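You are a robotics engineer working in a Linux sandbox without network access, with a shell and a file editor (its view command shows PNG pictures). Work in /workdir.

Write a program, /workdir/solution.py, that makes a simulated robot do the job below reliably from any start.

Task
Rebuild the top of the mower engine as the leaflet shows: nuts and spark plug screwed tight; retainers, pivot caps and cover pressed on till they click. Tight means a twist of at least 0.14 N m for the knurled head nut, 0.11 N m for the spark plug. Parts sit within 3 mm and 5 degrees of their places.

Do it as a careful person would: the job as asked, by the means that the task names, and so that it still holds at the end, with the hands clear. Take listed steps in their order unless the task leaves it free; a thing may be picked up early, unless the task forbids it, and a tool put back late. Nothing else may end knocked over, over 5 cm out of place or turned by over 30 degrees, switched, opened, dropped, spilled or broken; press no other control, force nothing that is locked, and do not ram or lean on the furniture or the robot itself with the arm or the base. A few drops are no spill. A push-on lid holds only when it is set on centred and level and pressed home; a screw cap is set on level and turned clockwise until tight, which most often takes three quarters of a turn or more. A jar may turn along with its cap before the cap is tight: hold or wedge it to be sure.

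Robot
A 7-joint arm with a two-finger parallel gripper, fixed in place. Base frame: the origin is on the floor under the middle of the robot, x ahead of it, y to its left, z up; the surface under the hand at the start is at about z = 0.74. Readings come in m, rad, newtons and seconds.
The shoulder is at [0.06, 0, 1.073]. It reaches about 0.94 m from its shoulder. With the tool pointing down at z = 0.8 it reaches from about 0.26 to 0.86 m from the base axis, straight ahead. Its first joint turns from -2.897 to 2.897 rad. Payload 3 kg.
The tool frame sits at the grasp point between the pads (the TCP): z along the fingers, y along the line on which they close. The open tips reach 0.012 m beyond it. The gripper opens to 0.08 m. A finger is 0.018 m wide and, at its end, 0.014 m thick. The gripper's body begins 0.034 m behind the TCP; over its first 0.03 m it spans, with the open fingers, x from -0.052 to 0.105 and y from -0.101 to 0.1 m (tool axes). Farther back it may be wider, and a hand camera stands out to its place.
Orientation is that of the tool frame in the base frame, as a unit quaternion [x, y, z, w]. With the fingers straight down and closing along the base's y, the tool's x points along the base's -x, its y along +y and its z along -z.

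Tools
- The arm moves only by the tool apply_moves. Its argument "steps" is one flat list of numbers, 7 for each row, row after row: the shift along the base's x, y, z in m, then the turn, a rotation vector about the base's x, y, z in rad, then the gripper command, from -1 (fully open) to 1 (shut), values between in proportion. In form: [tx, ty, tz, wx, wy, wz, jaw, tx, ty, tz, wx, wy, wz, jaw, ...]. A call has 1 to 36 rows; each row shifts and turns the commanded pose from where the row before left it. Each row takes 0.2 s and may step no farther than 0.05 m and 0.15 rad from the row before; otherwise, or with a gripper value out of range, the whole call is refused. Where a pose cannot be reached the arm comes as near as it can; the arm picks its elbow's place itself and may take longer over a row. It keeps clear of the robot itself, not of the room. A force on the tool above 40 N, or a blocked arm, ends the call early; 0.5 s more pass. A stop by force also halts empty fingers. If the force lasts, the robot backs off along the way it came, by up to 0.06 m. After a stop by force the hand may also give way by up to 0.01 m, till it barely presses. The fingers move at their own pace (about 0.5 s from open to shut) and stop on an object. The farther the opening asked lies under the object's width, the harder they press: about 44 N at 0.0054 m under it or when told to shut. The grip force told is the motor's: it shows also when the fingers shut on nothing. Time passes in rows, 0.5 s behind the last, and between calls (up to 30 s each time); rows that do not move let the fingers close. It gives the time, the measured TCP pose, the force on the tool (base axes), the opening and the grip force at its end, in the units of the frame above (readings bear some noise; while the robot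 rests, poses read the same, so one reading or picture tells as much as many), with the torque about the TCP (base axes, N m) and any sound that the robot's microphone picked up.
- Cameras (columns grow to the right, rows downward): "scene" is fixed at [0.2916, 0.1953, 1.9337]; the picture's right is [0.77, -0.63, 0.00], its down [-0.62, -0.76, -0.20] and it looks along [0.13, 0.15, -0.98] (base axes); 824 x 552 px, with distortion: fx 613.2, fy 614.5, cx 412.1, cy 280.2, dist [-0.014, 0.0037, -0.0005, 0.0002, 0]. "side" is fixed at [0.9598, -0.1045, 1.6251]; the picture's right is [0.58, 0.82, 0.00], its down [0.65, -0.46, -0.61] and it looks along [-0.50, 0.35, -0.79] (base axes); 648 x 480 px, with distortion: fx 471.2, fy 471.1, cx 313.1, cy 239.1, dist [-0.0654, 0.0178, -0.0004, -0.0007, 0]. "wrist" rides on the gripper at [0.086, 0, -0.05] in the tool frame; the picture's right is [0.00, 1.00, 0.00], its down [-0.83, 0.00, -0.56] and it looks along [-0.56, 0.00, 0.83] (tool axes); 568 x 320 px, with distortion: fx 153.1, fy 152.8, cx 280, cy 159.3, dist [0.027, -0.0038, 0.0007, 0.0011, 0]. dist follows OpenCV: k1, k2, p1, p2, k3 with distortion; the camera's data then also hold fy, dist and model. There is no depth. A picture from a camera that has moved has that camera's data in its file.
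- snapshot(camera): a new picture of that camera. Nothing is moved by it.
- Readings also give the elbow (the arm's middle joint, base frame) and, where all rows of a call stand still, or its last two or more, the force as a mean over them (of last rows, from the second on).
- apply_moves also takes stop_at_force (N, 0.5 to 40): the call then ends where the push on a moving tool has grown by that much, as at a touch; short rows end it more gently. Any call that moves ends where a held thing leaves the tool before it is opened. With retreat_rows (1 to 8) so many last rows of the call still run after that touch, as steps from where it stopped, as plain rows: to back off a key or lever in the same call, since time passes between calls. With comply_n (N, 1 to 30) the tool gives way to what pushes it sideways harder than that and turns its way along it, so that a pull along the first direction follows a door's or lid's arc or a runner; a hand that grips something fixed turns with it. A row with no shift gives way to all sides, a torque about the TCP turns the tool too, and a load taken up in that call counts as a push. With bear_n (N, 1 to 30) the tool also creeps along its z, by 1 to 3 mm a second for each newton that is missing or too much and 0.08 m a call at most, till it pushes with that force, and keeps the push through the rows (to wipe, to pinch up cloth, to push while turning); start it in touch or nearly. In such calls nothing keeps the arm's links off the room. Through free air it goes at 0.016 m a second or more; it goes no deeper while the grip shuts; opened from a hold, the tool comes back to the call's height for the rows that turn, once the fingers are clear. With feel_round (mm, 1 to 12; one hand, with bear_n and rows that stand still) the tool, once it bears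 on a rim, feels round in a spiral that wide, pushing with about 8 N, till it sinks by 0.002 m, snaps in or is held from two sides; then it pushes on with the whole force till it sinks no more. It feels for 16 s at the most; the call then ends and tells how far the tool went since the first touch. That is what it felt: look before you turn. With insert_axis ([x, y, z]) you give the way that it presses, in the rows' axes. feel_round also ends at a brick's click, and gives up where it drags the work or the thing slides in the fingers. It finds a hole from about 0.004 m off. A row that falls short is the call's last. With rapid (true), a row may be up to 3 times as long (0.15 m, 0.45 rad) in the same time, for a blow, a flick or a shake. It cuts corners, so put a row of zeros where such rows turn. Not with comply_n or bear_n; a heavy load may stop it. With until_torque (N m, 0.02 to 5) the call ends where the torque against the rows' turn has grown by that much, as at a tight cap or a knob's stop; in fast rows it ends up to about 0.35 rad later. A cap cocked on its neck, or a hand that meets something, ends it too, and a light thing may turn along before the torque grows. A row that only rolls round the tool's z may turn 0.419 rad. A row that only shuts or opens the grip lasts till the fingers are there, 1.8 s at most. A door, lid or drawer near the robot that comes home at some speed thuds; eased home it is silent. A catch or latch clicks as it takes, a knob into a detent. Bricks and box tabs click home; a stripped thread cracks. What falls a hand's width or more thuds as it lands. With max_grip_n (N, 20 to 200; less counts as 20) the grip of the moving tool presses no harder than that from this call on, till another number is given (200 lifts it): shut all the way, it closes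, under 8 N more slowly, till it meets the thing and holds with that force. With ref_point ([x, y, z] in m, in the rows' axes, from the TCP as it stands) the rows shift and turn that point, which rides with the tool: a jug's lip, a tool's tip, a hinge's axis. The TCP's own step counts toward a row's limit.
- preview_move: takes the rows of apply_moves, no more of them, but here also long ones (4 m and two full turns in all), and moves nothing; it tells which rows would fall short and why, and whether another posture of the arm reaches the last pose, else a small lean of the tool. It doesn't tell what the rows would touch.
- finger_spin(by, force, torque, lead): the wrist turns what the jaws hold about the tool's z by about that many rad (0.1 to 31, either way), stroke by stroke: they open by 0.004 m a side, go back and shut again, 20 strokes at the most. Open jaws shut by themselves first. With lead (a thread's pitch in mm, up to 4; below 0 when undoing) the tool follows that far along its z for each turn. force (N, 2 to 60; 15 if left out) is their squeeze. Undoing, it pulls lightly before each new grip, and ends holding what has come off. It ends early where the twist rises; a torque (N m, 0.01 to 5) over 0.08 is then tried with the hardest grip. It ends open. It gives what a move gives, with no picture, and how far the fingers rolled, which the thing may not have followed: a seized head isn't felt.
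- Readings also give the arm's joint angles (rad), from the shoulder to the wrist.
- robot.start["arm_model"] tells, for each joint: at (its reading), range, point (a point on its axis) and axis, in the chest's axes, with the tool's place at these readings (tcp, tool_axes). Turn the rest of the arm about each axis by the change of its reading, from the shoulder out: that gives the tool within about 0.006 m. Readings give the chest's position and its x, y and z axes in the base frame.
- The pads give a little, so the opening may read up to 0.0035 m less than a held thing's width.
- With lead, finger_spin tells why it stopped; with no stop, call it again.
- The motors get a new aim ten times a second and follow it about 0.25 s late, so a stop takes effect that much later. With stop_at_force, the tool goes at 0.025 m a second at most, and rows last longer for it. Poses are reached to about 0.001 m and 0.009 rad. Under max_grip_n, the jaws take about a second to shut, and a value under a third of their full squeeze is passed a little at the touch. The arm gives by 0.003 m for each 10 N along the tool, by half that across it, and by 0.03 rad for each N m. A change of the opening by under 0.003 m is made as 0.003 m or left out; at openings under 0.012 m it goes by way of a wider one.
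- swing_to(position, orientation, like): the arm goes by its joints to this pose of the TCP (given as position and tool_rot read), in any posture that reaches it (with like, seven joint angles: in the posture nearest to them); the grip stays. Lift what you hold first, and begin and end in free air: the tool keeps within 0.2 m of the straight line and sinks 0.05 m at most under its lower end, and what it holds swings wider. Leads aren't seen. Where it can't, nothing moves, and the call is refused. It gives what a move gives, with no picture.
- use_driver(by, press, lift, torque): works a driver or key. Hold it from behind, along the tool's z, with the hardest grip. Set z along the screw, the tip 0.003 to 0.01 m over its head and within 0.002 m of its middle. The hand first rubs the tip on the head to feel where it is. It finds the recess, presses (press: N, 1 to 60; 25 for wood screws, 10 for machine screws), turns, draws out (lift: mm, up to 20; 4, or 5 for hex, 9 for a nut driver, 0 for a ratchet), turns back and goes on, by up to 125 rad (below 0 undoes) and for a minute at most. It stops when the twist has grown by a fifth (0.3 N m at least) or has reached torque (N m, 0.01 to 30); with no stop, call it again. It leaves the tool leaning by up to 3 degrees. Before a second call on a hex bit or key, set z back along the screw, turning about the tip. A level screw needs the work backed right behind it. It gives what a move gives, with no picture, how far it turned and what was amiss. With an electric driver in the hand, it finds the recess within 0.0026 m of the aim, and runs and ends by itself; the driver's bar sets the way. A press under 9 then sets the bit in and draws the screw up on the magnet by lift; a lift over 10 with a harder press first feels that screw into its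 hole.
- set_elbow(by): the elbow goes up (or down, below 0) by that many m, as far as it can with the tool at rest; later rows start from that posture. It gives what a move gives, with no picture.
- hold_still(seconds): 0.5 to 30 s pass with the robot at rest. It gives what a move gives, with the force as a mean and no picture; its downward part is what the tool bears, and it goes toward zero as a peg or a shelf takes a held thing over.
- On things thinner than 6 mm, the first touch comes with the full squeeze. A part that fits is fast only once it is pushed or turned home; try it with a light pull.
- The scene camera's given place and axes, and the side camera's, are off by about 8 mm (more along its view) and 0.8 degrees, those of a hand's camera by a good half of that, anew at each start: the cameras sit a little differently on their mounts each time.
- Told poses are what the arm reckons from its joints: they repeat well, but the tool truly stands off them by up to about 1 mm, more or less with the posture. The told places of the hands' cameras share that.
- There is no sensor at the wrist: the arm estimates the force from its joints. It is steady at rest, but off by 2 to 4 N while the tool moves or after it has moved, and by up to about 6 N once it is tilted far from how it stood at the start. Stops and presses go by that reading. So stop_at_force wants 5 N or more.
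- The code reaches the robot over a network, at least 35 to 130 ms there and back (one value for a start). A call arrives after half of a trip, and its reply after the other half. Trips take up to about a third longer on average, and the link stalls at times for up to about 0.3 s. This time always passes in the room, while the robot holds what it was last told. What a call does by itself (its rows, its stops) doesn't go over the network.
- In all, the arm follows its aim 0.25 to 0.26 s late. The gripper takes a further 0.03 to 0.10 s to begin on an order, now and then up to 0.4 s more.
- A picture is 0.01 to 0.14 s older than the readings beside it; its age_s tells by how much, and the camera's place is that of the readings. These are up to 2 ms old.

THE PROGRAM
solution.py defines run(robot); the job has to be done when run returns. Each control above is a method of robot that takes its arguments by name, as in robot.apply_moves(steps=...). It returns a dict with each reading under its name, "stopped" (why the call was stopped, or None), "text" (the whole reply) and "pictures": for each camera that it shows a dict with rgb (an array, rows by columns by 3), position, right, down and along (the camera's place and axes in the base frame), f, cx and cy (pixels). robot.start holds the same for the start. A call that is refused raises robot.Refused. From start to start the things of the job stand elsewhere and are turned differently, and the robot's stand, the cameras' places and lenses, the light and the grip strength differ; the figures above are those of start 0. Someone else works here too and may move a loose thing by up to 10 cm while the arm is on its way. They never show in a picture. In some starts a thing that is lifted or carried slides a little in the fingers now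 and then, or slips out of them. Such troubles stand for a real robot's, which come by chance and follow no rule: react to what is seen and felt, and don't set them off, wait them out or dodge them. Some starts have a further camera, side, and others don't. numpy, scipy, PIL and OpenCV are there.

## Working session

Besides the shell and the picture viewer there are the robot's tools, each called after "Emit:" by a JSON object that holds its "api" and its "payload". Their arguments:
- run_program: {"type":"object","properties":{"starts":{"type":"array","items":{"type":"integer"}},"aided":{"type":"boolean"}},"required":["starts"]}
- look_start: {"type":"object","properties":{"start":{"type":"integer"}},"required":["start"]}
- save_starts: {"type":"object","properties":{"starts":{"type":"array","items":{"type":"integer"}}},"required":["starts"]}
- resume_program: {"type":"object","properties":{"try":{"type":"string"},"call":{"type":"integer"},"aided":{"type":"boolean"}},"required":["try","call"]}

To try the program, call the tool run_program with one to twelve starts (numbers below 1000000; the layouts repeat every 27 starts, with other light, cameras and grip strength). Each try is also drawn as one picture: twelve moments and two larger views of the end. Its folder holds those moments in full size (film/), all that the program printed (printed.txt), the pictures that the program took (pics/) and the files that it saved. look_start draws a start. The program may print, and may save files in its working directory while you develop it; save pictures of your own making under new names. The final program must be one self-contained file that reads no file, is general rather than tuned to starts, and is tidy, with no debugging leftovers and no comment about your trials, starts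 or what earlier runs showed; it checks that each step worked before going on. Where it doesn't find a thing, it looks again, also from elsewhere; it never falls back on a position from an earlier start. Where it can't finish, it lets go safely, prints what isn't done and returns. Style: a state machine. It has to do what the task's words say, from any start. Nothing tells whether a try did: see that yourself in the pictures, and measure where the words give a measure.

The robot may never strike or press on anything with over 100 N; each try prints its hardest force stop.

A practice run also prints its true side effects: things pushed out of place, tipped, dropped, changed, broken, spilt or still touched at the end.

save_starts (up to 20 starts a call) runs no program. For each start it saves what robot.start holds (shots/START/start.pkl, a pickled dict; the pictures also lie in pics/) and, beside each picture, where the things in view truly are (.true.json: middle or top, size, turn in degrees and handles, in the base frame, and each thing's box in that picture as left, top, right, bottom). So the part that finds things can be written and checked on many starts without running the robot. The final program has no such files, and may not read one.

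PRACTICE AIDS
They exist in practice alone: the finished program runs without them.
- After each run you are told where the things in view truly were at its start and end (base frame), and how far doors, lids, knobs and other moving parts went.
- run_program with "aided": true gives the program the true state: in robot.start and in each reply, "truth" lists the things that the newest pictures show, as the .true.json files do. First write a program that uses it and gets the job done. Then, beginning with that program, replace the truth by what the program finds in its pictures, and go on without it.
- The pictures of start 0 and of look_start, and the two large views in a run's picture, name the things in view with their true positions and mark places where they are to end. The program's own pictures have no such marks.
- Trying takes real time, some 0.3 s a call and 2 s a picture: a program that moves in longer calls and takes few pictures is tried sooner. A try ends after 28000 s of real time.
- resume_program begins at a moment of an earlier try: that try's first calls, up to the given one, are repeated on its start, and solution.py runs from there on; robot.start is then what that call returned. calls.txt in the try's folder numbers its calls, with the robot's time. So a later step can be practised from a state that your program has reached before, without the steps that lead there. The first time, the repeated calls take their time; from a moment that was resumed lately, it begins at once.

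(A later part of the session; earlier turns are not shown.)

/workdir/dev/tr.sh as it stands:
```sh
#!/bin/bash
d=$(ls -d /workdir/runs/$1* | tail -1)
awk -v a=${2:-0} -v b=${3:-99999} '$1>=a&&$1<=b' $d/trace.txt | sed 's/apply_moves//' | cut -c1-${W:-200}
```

Emit:
{"api": "run_program", "payload": {"starts": [0,10,11,12,14,5], "aided": true}}

```text
start 0: the program ran to its end; ended at 271 s after 149 calls; force stops 1, the hardest at 40 N; side effects: none; picture: runs/060_start0/film.png
truly, at the start (base frame, m): copper head gasket middle [0.352, 0.639, 0.755], turned -45.0 degrees; cylinder head middle [0.282, 0.479, 0.78], turned 61.0 degrees; push rod middle [0.792, 0.309, 0.808], turned -55.0 degrees; valve spring middle [0.792, 0.112, 0.75], turned -63.0 degrees; rocker arm middle [0.493, 0.662, 0.745], turned -95.0 degrees; push rod middle [0.821, 0.265, 0.808], turned -55.0 degrees; valve spring middle [0.622, 0.263, 0.75], turned -72.0 degrees; rocker arm middle [0.112, 0.561, 0.745], turned -97.0 degrees; knurled head nut middle [0.645, 0.06, 0.749], turned 83.0 degrees; knurled head nut middle [0.571, 0.204, 0.749], turned 74.0 degrees; knurled head nut middle [0.703, 0.12, 0.749], turned -41.0 degrees; knurled head nut middle [0.389, 0.279, 0.749], turned 146.0 degrees; spark plug middle [0.472, 0.281, 0.75], turned -160.0 degrees; spring retainer middle [0.594, 0.497, 0.744], turned -80.0 degrees; spring retainer middle [0.773, 0.195, 0.744], turned 91.0 degrees; red pivot cap middle [0.69, 0.368, 0.748], turned 101.0 degrees
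truly, at the end (base frame, m): copper head gasket middle [0.352, 0.639, 0.755], turned -45.0 degrees; cylinder head middle [0.282, 0.479, 0.78], turned 61.0 degrees; push rod middle [0.795, 0.31, 0.808], turned -41.0 degrees; valve spring middle [0.792, 0.112, 0.75], turned -63.0 degrees; rocker arm middle [0.493, 0.662, 0.745], turned -95.0 degrees; push rod middle [0.823, 0.266, 0.808], turned 109.0 degrees; valve spring middle [0.622, 0.263, 0.75], turned -72.0 degrees; rocker arm middle [0.112, 0.561, 0.745], turned -97.0 degrees; knurled head nut middle [0.645, 0.06, 0.749], turned 83.0 degrees; knurled head nut middle [0.571, 0.204, 0.749], turned 74.0 degrees; knurled head nut middle [0.703, 0.12, 0.749], turned -41.0 degrees; knurled head nut middle [0.389, 0.279, 0.749], turned 146.0 degrees; spark plug middle [0.472, 0.281, 0.75], turned -160.0 degrees; spring retainer middle [0.594, 0.497, 0.744], turned -80.0 degrees; spring retainer middle [0.773, 0.195, 0.744], turned 91.0 degrees; red pivot cap middle [0.69, 0.368, 0.748], turned 101.0 degrees

start 10: the program ran to its end; ended at 259 s after 152 calls; force stops 0; side effects: none; picture: runs/060_start10/film.png
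truly, at the start (base frame, m): copper head gasket middle [0.556, -0.05, 0.755], turned -103.0 degrees; cylinder head middle [0.307, -0.076, 0.78], turned 99.0 degrees; push rod middle [0.5, -0.568, 0.808], turned -87.0 degrees; valve spring middle [0.314, -0.55, 0.75], turned 172.0 degrees; rocker arm middle [0.512, 0.128, 0.745], turned -49.0 degrees; push rod middle [0.502, -0.62, 0.808], turned -87.0 degrees; valve spring middle [0.436, -0.504, 0.75], turned 170.0 degrees; rocker arm middle [0.286, 0.123, 0.745], turned 109.0 degrees; knurled head nut middle [0.29, -0.431, 0.749], turned -64.0 degrees; knurled head nut middle [0.339, -0.607, 0.749], turned -117.0 degrees; knurled head nut middle [0.598, -0.304, 0.749], turned -92.0 degrees; knurled head nut middle [0.428, -0.649, 0.749], turned 131.0 degrees; spark plug middle [0.585, -0.248, 0.75], turned -81.0 degrees; spring retainer middle [0.337, -0.708, 0.744], turned 5.0 degrees; spring retainer middle [0.265, -0.639, 0.744], turned 127.0 degrees; red pivot cap middle [0.264, -0.278, 0.748], turned -62.0 degrees
truly, at the end (base frame, m): copper head gasket middle [0.556, -0.05, 0.755], turned -103.0 degrees; cylinder head middle [0.307, -0.076, 0.78], turned 99.0 degrees; push rod middle [0.499, -0.57, 0.808], turned -89.0 degrees; valve spring middle [0.314, -0.55, 0.75], turned 172.0 degrees; rocker arm middle [0.512, 0.128, 0.745], turned -49.0 degrees; push rod middle [0.5, -0.624, 0.808], turned 160.0 degrees; valve spring middle [0.436, -0.504, 0.75], turned 170.0 degrees; rocker arm middle [0.286, 0.123, 0.745], turned 109.0 degrees; knurled head nut middle [0.29, -0.431, 0.749], turned -64.0 degrees; knurled head nut middle [0.339, -0.607, 0.749], turned -117.0 degrees; knurled head nut middle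 [0.598, -0.304, 0.749], turned -92.0 degrees; knurled head nut middle [0.428, -0.649, 0.749], turned 131.0 degrees; spark plug middle [0.585, -0.248, 0.75], turned -81.0 degrees; spring retainer middle [0.337, -0.708, 0.744], turned 5.0 degrees; spring retainer middle [0.265, -0.639, 0.744], turned 127.0 degrees; red pivot cap middle [0.264, -0.278, 0.748], turned -62.0 degrees

start 11: the program ran to its end; ended at 433 s after 234 calls; force stops 0; side effects: none; picture: runs/060_start11/film.png
truly, at the start (base frame, m): copper head gasket middle [0.46, 0.616, 0.755], turned -38.0 degrees; cylinder head middle [0.339, 0.491, 0.78], turned -113.0 degrees; push rod middle [0.786, 0.415, 0.808], turned -76.0 degrees; valve spring middle [0.491, 0.318, 0.75], turned -65.0 degrees; rocker arm middle [0.404, 0.718, 0.745], turned 111.0 degrees; push rod middle [0.798, 0.364, 0.808], turned -76.0 degrees; valve spring middle [0.536, 0.237, 0.75], turned 125.0 degrees; rocker arm middle [0.646, 0.537, 0.745], turned 51.0 degrees; knurled head nut middle [0.519, 0.287, 0.749], turned -55.0 degrees; knurled head nut middle [0.644, 0.085, 0.749], turned 49.0 degrees; knurled head nut middle [0.859, 0.284, 0.749], turned 60.0 degrees; knurled head nut middle [0.736, 0.055, 0.749], turned -155.0 degrees; spark plug middle [0.84, 0.102, 0.75], turned 36.0 degrees; spring retainer middle [0.83, 0.243, 0.744], turned 78.0 degrees; spring retainer middle [0.902, 0.141, 0.744], turned 120.0 degrees; red pivot cap middle [0.603, 0.189, 0.748], turned 175.0 degrees
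truly, at the end (base frame, m): copper head gasket middle [0.46, 0.616, 0.755], turned -38.0 degrees; cylinder head middle [0.339, 0.491, 0.78], turned -113.0 degrees; push rod middle [0.787, 0.414, 0.808], turned -115.0 degrees; valve spring middle [0.491, 0.318, 0.75], turned -65.0 degrees; rocker arm middle [0.404, 0.718, 0.745], turned 111.0 degrees; push rod middle [0.795, 0.363, 0.808], turned -75.0 degrees; valve spring middle [0.536, 0.237, 0.75], turned 125.0 degrees; rocker arm middle [0.718, 0.197, 0.745], turned -74.0 degrees; knurled head nut middle [0.519, 0.287, 0.749], turned -55.0 degrees; knurled head nut middle [0.644, 0.085, 0.749], turned 49.0 degrees; knurled head nut middle [0.859, 0.284, 0.749], turned 60.0 degrees; knurled head nut middle [0.736, 0.055, 0.749], turned -155.0 degrees; spark plug middle [0.84, 0.102, 0.75], turned 36.0 degrees; spring retainer middle [0.83, 0.243, 0.744], turned 78.0 degrees; spring retainer middle [0.902, 0.141, 0.744], turned 120.0 degrees; red pivot cap middle [0.603, 0.189, 0.748], turned 175.0 degrees

start 12: the program ran to its end; ended at 352 s after 176 calls; force stops 0; side effects: none; picture: runs/060_start12/film.png
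truly, at the start (base frame, m): copper head gasket middle [0.795, 0.164, 0.755], turned -106.0 degrees; cylinder head middle [0.563, 0.13, 0.78], turned -174.0 degrees; push rod middle [0.796, -0.328, 0.808], turned -72.0 degrees; valve spring middle [0.717, -0.484, 0.75], turned -2.0 degrees; rocker arm middle [0.577, 0.451, 0.745], turned -63.0 degrees; push rod middle [0.81, -0.379, 0.808], turned -72.0 degrees; valve spring middle [0.609, -0.214, 0.75], turned -101.0 degrees; rocker arm middle [0.839, 0.291, 0.745], turned 18.0 degrees; knurled head nut middle [0.535, -0.015, 0.749], turned 24.0 degrees; knurled head nut middle [0.697, -0.225, 0.749], turned 153.0 degrees; knurled head nut middle [0.583, -0.354, 0.749], turned -89.0 degrees; knurled head nut middle [0.626, -0.395, 0.749], turned -29.0 degrees; spark plug middle [0.855, -0.354, 0.75], turned -171.0 degrees; spring retainer middle [0.528, -0.092, 0.744], turned -74.0 degrees; spring retainer middle [0.616, -0.512, 0.744], turned -23.0 degrees; red pivot cap middle [0.76, -0.214, 0.748], turned -126.0 degrees
truly, at the end (base frame, m): copper head gasket middle [0.795, 0.164, 0.755], turned -106.0 degrees; cylinder head middle [0.563, 0.13, 0.78], turned -174.0 degrees; push rod middle [0.794, -0.325, 0.808], turned -87.0 degrees; valve spring middle [0.717, -0.484, 0.75], turned -2.0 degrees; rocker arm middle [0.577, 0.451, 0.745], turned -63.0 degrees; push rod middle [0.809, -0.372, 0.808], turned -73.0 degrees; valve spring middle [0.609, -0.214, 0.75], turned -101.0 degrees; rocker arm middle [0.839, 0.291, 0.745], turned 18.0 degrees; knurled head nut middle [0.535, -0.015, 0.749], turned 24.0 degrees; knurled head nut middle [0.697, -0.225, 0.749], turned 153.0 degrees; knurled head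 nut middle [0.583, -0.354, 0.749], turned -89.0 degrees; knurled head nut middle [0.626, -0.395, 0.749], turned -29.0 degrees; spark plug middle [0.708, 0.371, 0.75], turned 30.0 degrees; spring retainer middle [0.528, -0.092, 0.744], turned -74.0 degrees; spring retainer middle [0.616, -0.512, 0.744], turned -23.0 degrees; red pivot cap middle [0.76, -0.214, 0.748], turned -126.0 degrees

start 14: the program ran to its end; ended at 272 s after 151 calls; force stops 0; side effects: none; picture: runs/060_start14/film.png
truly, at the start (base frame, m): copper head gasket middle [0.362, 0.642, 0.755], turned -51.0 degrees; cylinder head middle [0.196, 0.55, 0.78], turned -101.0 degrees; push rod middle [0.698, 0.239, 0.808], turned -52.0 degrees; valve spring middle [0.582, 0.303, 0.75], turned 174.0 degrees; rocker arm middle [0.147, 0.755, 0.745], turned -154.0 degrees; push rod middle [0.729, 0.197, 0.808], turned -52.0 degrees; valve spring middle [0.829, 0.155, 0.75], turned -177.0 degrees; rocker arm middle [0.237, 0.753, 0.745], turned -96.0 degrees; knurled head nut middle [0.547, 0.199, 0.749], turned 156.0 degrees; knurled head nut middle [0.586, 0.093, 0.749], turned 91.0 degrees; knurled head nut middle [0.577, 0.154, 0.749], turned -144.0 degrees; knurled head nut middle [0.591, 0.232, 0.749], turned -25.0 degrees; spark plug middle [0.511, 0.127, 0.75], turned -65.0 degrees; spring retainer middle [0.838, 0.257, 0.744], turned 70.0 degrees; spring retainer middle [0.829, 0.343, 0.744], turned 171.0 degrees; red pivot cap middle [0.361, 0.365, 0.748], turned -65.0 degrees
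truly, at the end (base frame, m): copper head gasket middle [0.362, 0.642, 0.755], turned -51.0 degrees; cylinder head middle [0.196, 0.55, 0.78], turned -101.0 degrees; push rod middle [0.698, 0.236, 0.808], turned -53.0 degrees; valve spring middle [0.582, 0.303, 0.75], turned 174.0 degrees; rocker arm middle [0.147, 0.755, 0.745], turned -154.0 degrees; push rod middle [0.73, 0.195, 0.808], turned 97.0 degrees; valve spring middle [0.829, 0.155, 0.75], turned -177.0 degrees; rocker arm middle [0.237, 0.753, 0.745], turned -96.0 degrees; knurled head nut middle [0.547, 0.199, 0.749], turned 156.0 degrees; knurled head nut middle [0.586, 0.093, 0.749], turned 91.0 degrees; knurled head nut middle [0.577, 0.154, 0.749], turned -144.0 degrees; knurled head nut middle [0.591, 0.232, 0.749], turned -25.0 degrees; spark plug middle [0.511, 0.127, 0.75], turned -65.0 degrees; spring retainer middle [0.838, 0.257, 0.744], turned 70.0 degrees; spring retainer middle [0.829, 0.343, 0.744], turned 171.0 degrees; red pivot cap middle [0.361, 0.365, 0.748], turned -65.0 degrees

start 5: the program ran to its end; ended at 397 s after 215 calls; force stops 0; side effects: none; picture: runs/060_start5/film.png
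truly, at the start (base frame, m): copper head gasket middle [0.745, 0.125, 0.755], turned -90.0 degrees; cylinder head middle [0.587, 0.19, 0.78], turned -56.0 degrees; push rod middle [0.719, -0.414, 0.808], turned -95.0 degrees; valve spring middle [0.552, -0.259, 0.75], turned -64.0 degrees; rocker arm middle [0.577, 0.053, 0.745], turned 72.0 degrees; push rod middle [0.713, -0.466, 0.808], turned -95.0 degrees; valve spring middle [0.505, -0.244, 0.75], turned -97.0 degrees; rocker arm middle [0.556, 0.324, 0.745], turned 80.0 degrees; knurled head nut middle [0.595, -0.253, 0.749], turned 114.0 degrees; knurled head nut middle [0.645, -0.385, 0.749], turned -179.0 degrees; knurled head nut middle [0.531, -0.337, 0.749], turned 115.0 degrees; knurled head nut middle [0.531, -0.55, 0.749], turned 135.0 degrees; spark plug middle [0.59, -0.073, 0.75], turned 178.0 degrees; spring retainer middle [0.628, -0.49, 0.744], turned -158.0 degrees; spring retainer middle [0.807, -0.279, 0.744], turned -19.0 degrees; red pivot cap middle [0.821, -0.207, 0.748], turned -1.0 degrees
truly, at the end (base frame, m): copper head gasket middle [0.745, 0.125, 0.755], turned -90.0 degrees; cylinder head middle [0.587, 0.19, 0.78], turned -56.0 degrees; push rod middle [0.716, -0.422, 0.808], turned -10.0 degrees; valve spring middle [0.552, -0.259, 0.75], turned -64.0 degrees; rocker arm middle [0.577, 0.053, 0.745], turned 72.0 degrees; push rod middle [0.715, -0.476, 0.808], turned 150.0 degrees; valve spring middle [0.505, -0.244, 0.75], turned -97.0 degrees; rocker arm middle [0.556, 0.324, 0.745], turned 80.0 degrees; knurled head nut middle [0.595, -0.253, 0.749], turned 114.0 degrees; knurled head nut middle [0.645, -0.385, 0.749], turned -179.0 degrees; knurled head nut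 middle [0.531, -0.337, 0.749], turned 115.0 degrees; knurled head nut middle [0.531, -0.55, 0.749], turned 135.0 degrees; spark plug middle [0.59, -0.073, 0.75], turned 178.0 degrees; spring retainer middle [0.628, -0.49, 0.744], turned -158.0 degrees; spring retainer middle [0.807, -0.279, 0.744], turned -19.0 degrees; red pivot cap middle [0.821, -0.207, 0.748], turned -1.0 degrees
```

```bash
cd /workdir; for s in 0 10 12 14 5; do echo == $s; grep -vE "calibrate|deck touch|holder match|slot match|bred|== LOCATE|slow|drift" runs/060_start$s/notes.txt | cut -c1-150 | head -40; done; grep -c peck runs/060_start11/notes.txt; grep "rod tip" runs/060_start11/notes.txt
```

```text
== 0
[64 v16 t120] sight push rod match=0.98 seen=1.00 share=1.00 moved=0.48
[68 v16 t126] grip push rod gap=4.6 force=43.7 miss=(0.15,-0.00,-0.30) cost=0.00
[74 v16 t137] TRUTH push rod [295. 146. -92.]
[74 v16 t137] TRUTH push rod [342. 131. -92.]
[76 v17 t139] search push rod moved=12.8 at=(300.9,150.5,-155.8) tilt=0.00
[76 v17 t139] FOUND False
[78 v18 t140] sight push rod match=0.93 seen=1.00 share=1.00 moved=2.4
[85 v18 t150] grip push rod gap=4.6 force=44.1 miss=(-0.09,0.00,-0.40) cost=5.0
[89 v18 t157] !! {'heard': 'thud'}
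[91 v18 t162] TRUTH push rod [292. 144. -92.]
[91 v18 t162] TRUTH push rod [ 277.  -34. -157.]
[105 v22 t188] rod guess score=0.71
[117 v25 t213] rod guess score=0.71
[117 v25 t213] rod near match=0.72 seen=1.00 at=(277.4,-33.4,-157.4) tilt=89.9
[117 v25 t213] search push rod moved=8.9 at=(277.4,-33.4,-160.4) tilt=0.10
[117 v25 t213] FOUND True
[121 v26 t222] sight push rod match=0.69 seen=1.00 share=1.00 moved=0.66
[123 v26 t226] !! {'stopped': 'stopped in row 10: the force on the tool passed its limit at 40 N (the readings are from after the stop); the commanded
[126 v26 t229] grip push rod gap=4.6 force=44.0 miss=(0.12,-0.00,0.49) cost=0
[133 v27 t242] swing refused a=(0.35,0.56,0.04,1.22,-0.02,1.45,0.01) b=(0.37,0.11,-0.00,1.99,-2.6,0.61,-0.47)
[137 v28 t251] rod tip match=1.00 seen=1.00 shift=(0.00,0.33,-0.16)
[145 v29 t268] search push rod moved=5.5 at=(344.6,134.7,-155.3) tilt=0.00
[145 v29 t268] TIPUP True
== 10
[62 v16 t111] sight push rod match=1.00 seen=1.00 share=1.00 moved=0.63
[68 v16 t120] grip push rod gap=4.8 force=43.6 miss=(-0.10,-0.00,0.45) cost=0.00
[74 v16 t130] TRUTH push rod [271.  61. -91.]
[74 v16 t130] TRUTH push rod [320.  63. -91.]
[76 v17 t133] search push rod moved=6.0 at=(276.4,58.0,-155.6) tilt=0.00
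[76 v17 t133] FOUND False
[80 v18 t140] sight push rod match=0.92 seen=1.00 share=1.00 moved=8.4
[82 v19 t142] sight push rod match=1.00 seen=1.00 share=1.00 moved=0.30
[86 v19 t148] grip push rod gap=4.8 force=44.1 miss=(-0.38,-0.00,-0.09) cost=0.00
[90 v19 t154] !! {'heard': 'thud, thud'}
[92 v19 t160] TRUTH push rod [269.  61. -91.]
[92 v19 t160] TRUTH push rod [ 247.   13. -138.]
[108 v23 t189] rod guess score=0.63
[108 v23 t189] rod near match=0.76 seen=1.00 at=(247.9,11.8,-138.9) tilt=73.0
[108 v23 t189] search push rod moved=67.7 at=(247.5,12.5,-141.8) tilt=17.0
[108 v23 t189] FOUND True
[110 v24 t191] sight push rod match=0.65 seen=1.00 share=1.00 moved=1.58
[116 v24 t200] grip push rod gap=4.2 force=44.0 miss=(0.99,0.00,2.9) cost=0
[126 v26 t220] rod tip match=0.91 seen=0.52 shift=(-0.00,1.44,8.4)
[129 v26 t226] peck shift=(0.00,0.00,0.00) above=18.0 force=(-2.3,0.20,-1.10)
[133 v26 t231] peck shift=(2.5,0.00,0.00) above=18.0 force=(-0.40,1.30,0.70)
[135 v26 t234] peck shift=(1.25,2.2,0.00) above=18.1 force=(-0.80,-1.40,-0.50)
[137 v26 t237] peck shift=(-1.25,2.2,0.00) above=18.2 force=(-0.30,0.80,0.50)
[139 v26 t239] peck shift=(-2.5,0.00,0.00) above=17.9 force=(-1.10,1.20,1.10)
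[149 v27 t257] search push rod moved=12.9 at=(316.2,52.8,-155.7) tilt=0.00
[149 v27 t257] TIPUP True
== 12
[66 v15 t123] relocate spark plug at=(339.4,172.8,-150.0)
[70 v16 t133] search spark plug moved=1.17 at=(304.0,165.7,-160.0) tilt=0.00
[70 v16 t133] course goal=(231.5,28.0,-160.0) effort=93.1
[74 v17 t148] sight push rod match=0.97 seen=1.00 share=1.00 moved=0.81
[79 v17 t156] grip push rod gap=5.0 force=31.2 miss=(-0.20,0.00,0.17) cost=25.0
[82 v18 t159] rod tip match=1.00 seen=1.00 shift=(-3.7,0.18,-1.35)
[93 v19 t181] pushed stopped=0 lean=5.0 way=(-0.98,-0.19,0.00) match=0.72 seen=0.84 at=(282.9,162.1) moved=(-21.1,-3.6,0.00) turned=-5.4 want=0.00
[100 v20 t195] pushed stopped=0 lean=4.6 way=(-1.00,-0.09,0.00) match=0.74 seen=0.91 at=(261.5,162.3) moved=(-21.4,0.22,0.00) turned=-2.2 want=0.00
[107 v21 t209] pushed stopped=0 lean=0.25 way=(-1.00,-0.06,0.00) match=0.60 seen=0.89 at=(240.3,162.4) moved=(-21.2,0.13,0.00) turned=-1.31 want=0.00
[118 v22 t227] pushed stopped=0 lean=0.20 way=(-0.95,0.31,0.00) match=0.74 seen=0.91 at=(220.5,161.7) moved=(-19.8,-0.71,0.00) turned=9.7 want=8.7
[125 v23 t242] pushed stopped=0 lean=0.36 way=(-0.99,0.15,0.00) match=0.72 seen=0.78 at=(200.8,157.8) moved=(-19.7,-3.9,0.00) turned=6.8 want=8.7
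[132 v24 t255] pushed stopped=0 lean=0.18 way=(-1.00,0.03,0.00) match=0.69 seen=0.65 at=(183.3,152.6) moved=(-17.5,-5.2,0.00) turned=8.2 want=8.7
[143 v25 t278] pushed stopped=0 lean=0.25 way=(0.11,-0.99,0.00) match=0.70 seen=0.70 at=(191.2,139.6) moved=(8.0,-13.1,0.00) turned=25.0 want=6.8
[151 v27 t300] rod tip match=0.78 seen=1.00 shift=(6.6,0.01,2.5)
[161 v28 t323] sight spark plug match=0.77 seen=1.00 share=0.67 moved=2.1
[166 v28 t331] grip spark plug gap=69.1 force=30.5 miss=(0.52,-0.00,-0.13) cost=35.7
== 14
[70 v17 t129] sight push rod match=0.98 seen=1.00 share=1.00 moved=0.78
[74 v17 t135] grip push rod gap=5.0 force=35.0 miss=(-0.12,-0.00,0.01) cost=0.00
[80 v17 t146] TRUTH push rod [327.  24. -92.]
[80 v17 t146] TRUTH push rod [376.  17. -92.]
[82 v18 t147] search push rod moved=6.8 at=(329.5,18.1,-155.3) tilt=0.00
[82 v18 t147] FOUND False
[84 v19 t149] sight push rod match=0.96 seen=1.00 share=1.00 moved=1.26
[90 v19 t158] grip push rod gap=4.8 force=34.5 miss=(0.39,0.00,0.10) cost=0.00
[94 v19 t164] !! {'heard': 'thud'}
[96 v19 t170] TRUTH push rod [326.  23. -92.]
[96 v19 t170] TRUTH push rod [ 437.  -45. -145.]
[110 v23 t196] rod guess score=0.65
[122 v26 t222] rod guess score=0.69
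[122 v26 t222] rod near match=0.59 seen=1.00 at=(437.3,-45.1,-145.7) tilt=78.0
[122 v26 t222] search push rod moved=148.9 at=(436.9,-44.6,-148.6) tilt=12.0
[122 v26 t222] FOUND True
[124 v27 t224] sight push rod match=0.69 seen=1.00 share=1.00 moved=3.3
[130 v27 t233] grip push rod gap=4.3 force=34.8 miss=(0.49,-0.00,2.1) cost=0
[140 v29 t253] rod tip match=1.00 seen=1.00 shift=(0.00,-0.18,2.2)
[148 v30 t269] search push rod moved=5.0 at=(377.6,13.5,-155.1) tilt=0.00
[148 v30 t269] TIPUP True
== 5
[62 v16 t120] sight push rod match=0.89 seen=1.00 share=1.00 moved=0.30
[67 v16 t127] grip push rod gap=4.9 force=31.0 miss=(-0.01,-0.00,-0.08) cost=0.00
[73 v16 t138] TRUTH push rod [ 311.   23. -133.]
[73 v16 t138] TRUTH push rod [370.  30. -92.]
[87 v20 t165] rod guess score=0.63
[87 v20 t165] rod near match=0.65 seen=0.93 at=(310.7,22.0,-133.9) tilt=91.4
[87 v20 t165] search push rod moved=62.0 at=(310.8,22.0,-136.9) tilt=1.38
[87 v20 t165] FOUND True
[87 v20 t165] TIPUP False
[87 v20 t165] relocate push rod at=(371.6,5.9,-132.4)
[103 v24 t197] rod guess score=0.63
[103 v24 t197] rod near match=0.67 seen=0.93 at=(311.9,22.8,-133.4) tilt=90.2
[103 v24 t197] search push rod moved=2.8 at=(311.9,22.8,-136.4) tilt=0.24
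[107 v25 t209] sight push rod match=0.69 seen=1.00 share=1.00 moved=1.61
[114 v25 t219] grip push rod gap=4.7 force=31.3 miss=(0.37,-0.00,1.78) cost=8.7
[127 v26 t241] sight push rod match=0.61 seen=1.00 share=1.00 moved=4.8
[133 v26 t250] grip push rod gap=4.6 force=31.3 miss=(0.52,0.00,1.20) cost=0
[140 v27 t265] swing refused a=(-0.56,0.56,-0.03,1.22,0.01,1.45,-0.01) b=(-0.71,0.16,0.00,1.98,2.1,0.94,0.84)
[144 v28 t274] rod tip match=1.00 seen=1.00 shift=(-0.00,0.08,-0.09)
[152 v29 t291] search push rod moved=8.1 at=(315.0,26.7,-155.2) tilt=0.00
[152 v29 t291] TIPUP True
[154 v30 t293] sight push rod match=1.00 seen=1.00 share=1.00 moved=15.5
[156 v31 t295] sight push rod match=0.93 seen=1.00 share=1.00 moved=0.10
[162 v31 t304] grip push rod gap=5.0 force=31.1 miss=(-0.56,-0.00,-0.32) cost=5.0
[166 v31 t311] !! {'heard': 'thud'}
[168 v31 t316] TRUTH push rod [321.  29. -92.]
[168 v31 t316] TRUTH push rod [ 310.  -39. -143.]
[182 v35 t343] rod guess score=0.61
[182 v35 t343] rod near match=0.65 seen=0.98 at=(309.1,-38.9,-143.6) tilt=76.9
[182 v35 t343] search push rod moved=39.4 at=(308.9,-38.3,-146.5) tilt=13.1
[182 v35 t343] FOUND True
[184 v36 t346] sight push rod match=0.61 seen=1.00 share=1.00 moved=2.8
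[191 v36 t356] grip push rod gap=4.6 force=30.9 miss=(0.39,0.00,2.5) cost=0
[198 v37 t369] swing refused a=(-0.56,0.56,-0.05,1.22,0.03,1.45,-0.02) b=(-0.80,0.18,0.00,1.96,2.0,0.99,0.87)
[202 v38 t378] rod tip match=0.88 seen=0.84 shift=(0.00,0.09,0.15)
[210 v39 t394] search push rod moved=0.97 at=(372.8,26.0,-155.0) tilt=0.00
[210 v39 t394] TIPUP True
0
[82 v18 t157] rod tip match=1.00 seen=1.00 shift=(1.95,-1.70,0.71)
[208 v33 t386] rod tip match=0.85 seen=1.00 shift=(7.5,-0.03,2.7)
```

```bash
cd /workdir; dev/tr.sh 060_start0 119 127 | cut -c1-330
```

```text
119 swing_to n0  t218.9 p[0.6171, 0.1703, 1.0777] F[0.4, -1.1, 0.8] T[0.18, -0.23, -0.09] g0.0158 0.1 q[0.319, 0.101, -0.023, 1.923, 0.003, 1.119, -0.232] 
120  n11  t221.7 p[0.6174, 0.1703, 0.8044] F[0.8, -1.3, 1.1] T[0.15, -0.01, -0.23] g0.0198 0.1 q[0.302, 0.534, -0.005, 2.084, 0.007, 0.525, -0.236] 
122  n3  t223.0 p[0.617, 0.1699, 0.7841] F[2.1, -0.8, 0.4] T[0.15, 0.24, -0.16] g0.0198 0.0 q[0.3, 0.579, -0.005, 2.075, 0.005, 0.489, -0.236] 
123  n11 {'stop_at_force': 8} t225.5 p[0.6177, 0.1703, 0.7526] F[0.3, -0.1, -0.2] T[0.06, -0.02, -0.2] g0.0198 0.0 q[0.3, 0.658, -0.003, 2.047, 0.005, 0.438, -0.234] {'stopped': 'stopped in row 10: th
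124  n3  t226.7 p[0.617, 0.1697, 0.7524] F[0.5, -0.6, -1.0] T[0.1, -0.07, -0.05] g0.0198 0.0 q[0.298, 0.656, -0.003, 2.051, 0.005, 0.436, -0.236] 
125  n3  t227.8 p[0.617, 0.1696, 0.7534] F[1.6, -1.7, -1.0] T[0.21, -0.05, -0.03] g0.0198 0.0 q[0.298, 0.653, -0.003, 2.053, 0.005, 0.438, -0.236] 
126  n1  t228.8 p[0.617, 0.1697, 0.7533] F[1.4, -1.4, -0.9] T[0.18, -0.07, -0.03] g0.0046 44.0 q[0.298, 0.653, -0.003, 2.053, 0.005, 0.438, -0.236] 
127  n6  t230.5 p[0.6171, 0.1702, 0.8032] F[-1.2, -0.5, 0.7] T[0.01, -0.1, -0.09] g0.0046 43.9 q[0.298, 0.536, -0.002, 2.084, 0.002, 0.524, -0.232] 
```

```bash
cd /workdir && ls tmp/hook.py tmp/resume.txt 2>&1; wc -l src/*; grep -n "LYING_ROD" src/* | head -20
```

```text
ls: cannot access 'tmp/resume.txt': No such file or directory
tmp/hook.py
   117 src/a_base.py
   153 src/b_kin.py
   165 src/c_view.py
   187 src/d_fit.py
   205 src/e_parts.py
   220 src/f_find.py
   137 src/g_arm.py
   247 src/h_plan.py
   402 src/i_bench.py
   248 src/ik_gasket.py
   393 src/j_skills.py
   172 src/jr_rods.py
   194 src/k_job.py
  2840 total
src/e_parts.py:185:LYING_ROD = replace(lying(ROD, (3, 63), 3, 63), drawing=whole_rod_drawing, colour="black")
src/f_find.py:196:    return Thing(ROD if axis[2] > 0.75 else LYING_ROD, Pose(low, np.c_[across, np.cross(axis, across), axis]))
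src/h_plan.py:52:    LYING_ROD: [Seat(6, 1.8, 5, ACROSS, (0, -25, 25, -50, 50), 14, 25, floor=-0.2)],
src/h_plan.py:80:    if kind is LYING_ROD:
src/i_bench.py:255:        elif thing.kind is LYING_ROD:
src/i_bench.py:323:        thin = kind is LYING_ROD    # then the fingers feel for the table and close just above it
src/jr_rods.py:42:        if thing.kind is not LYING_ROD:
```

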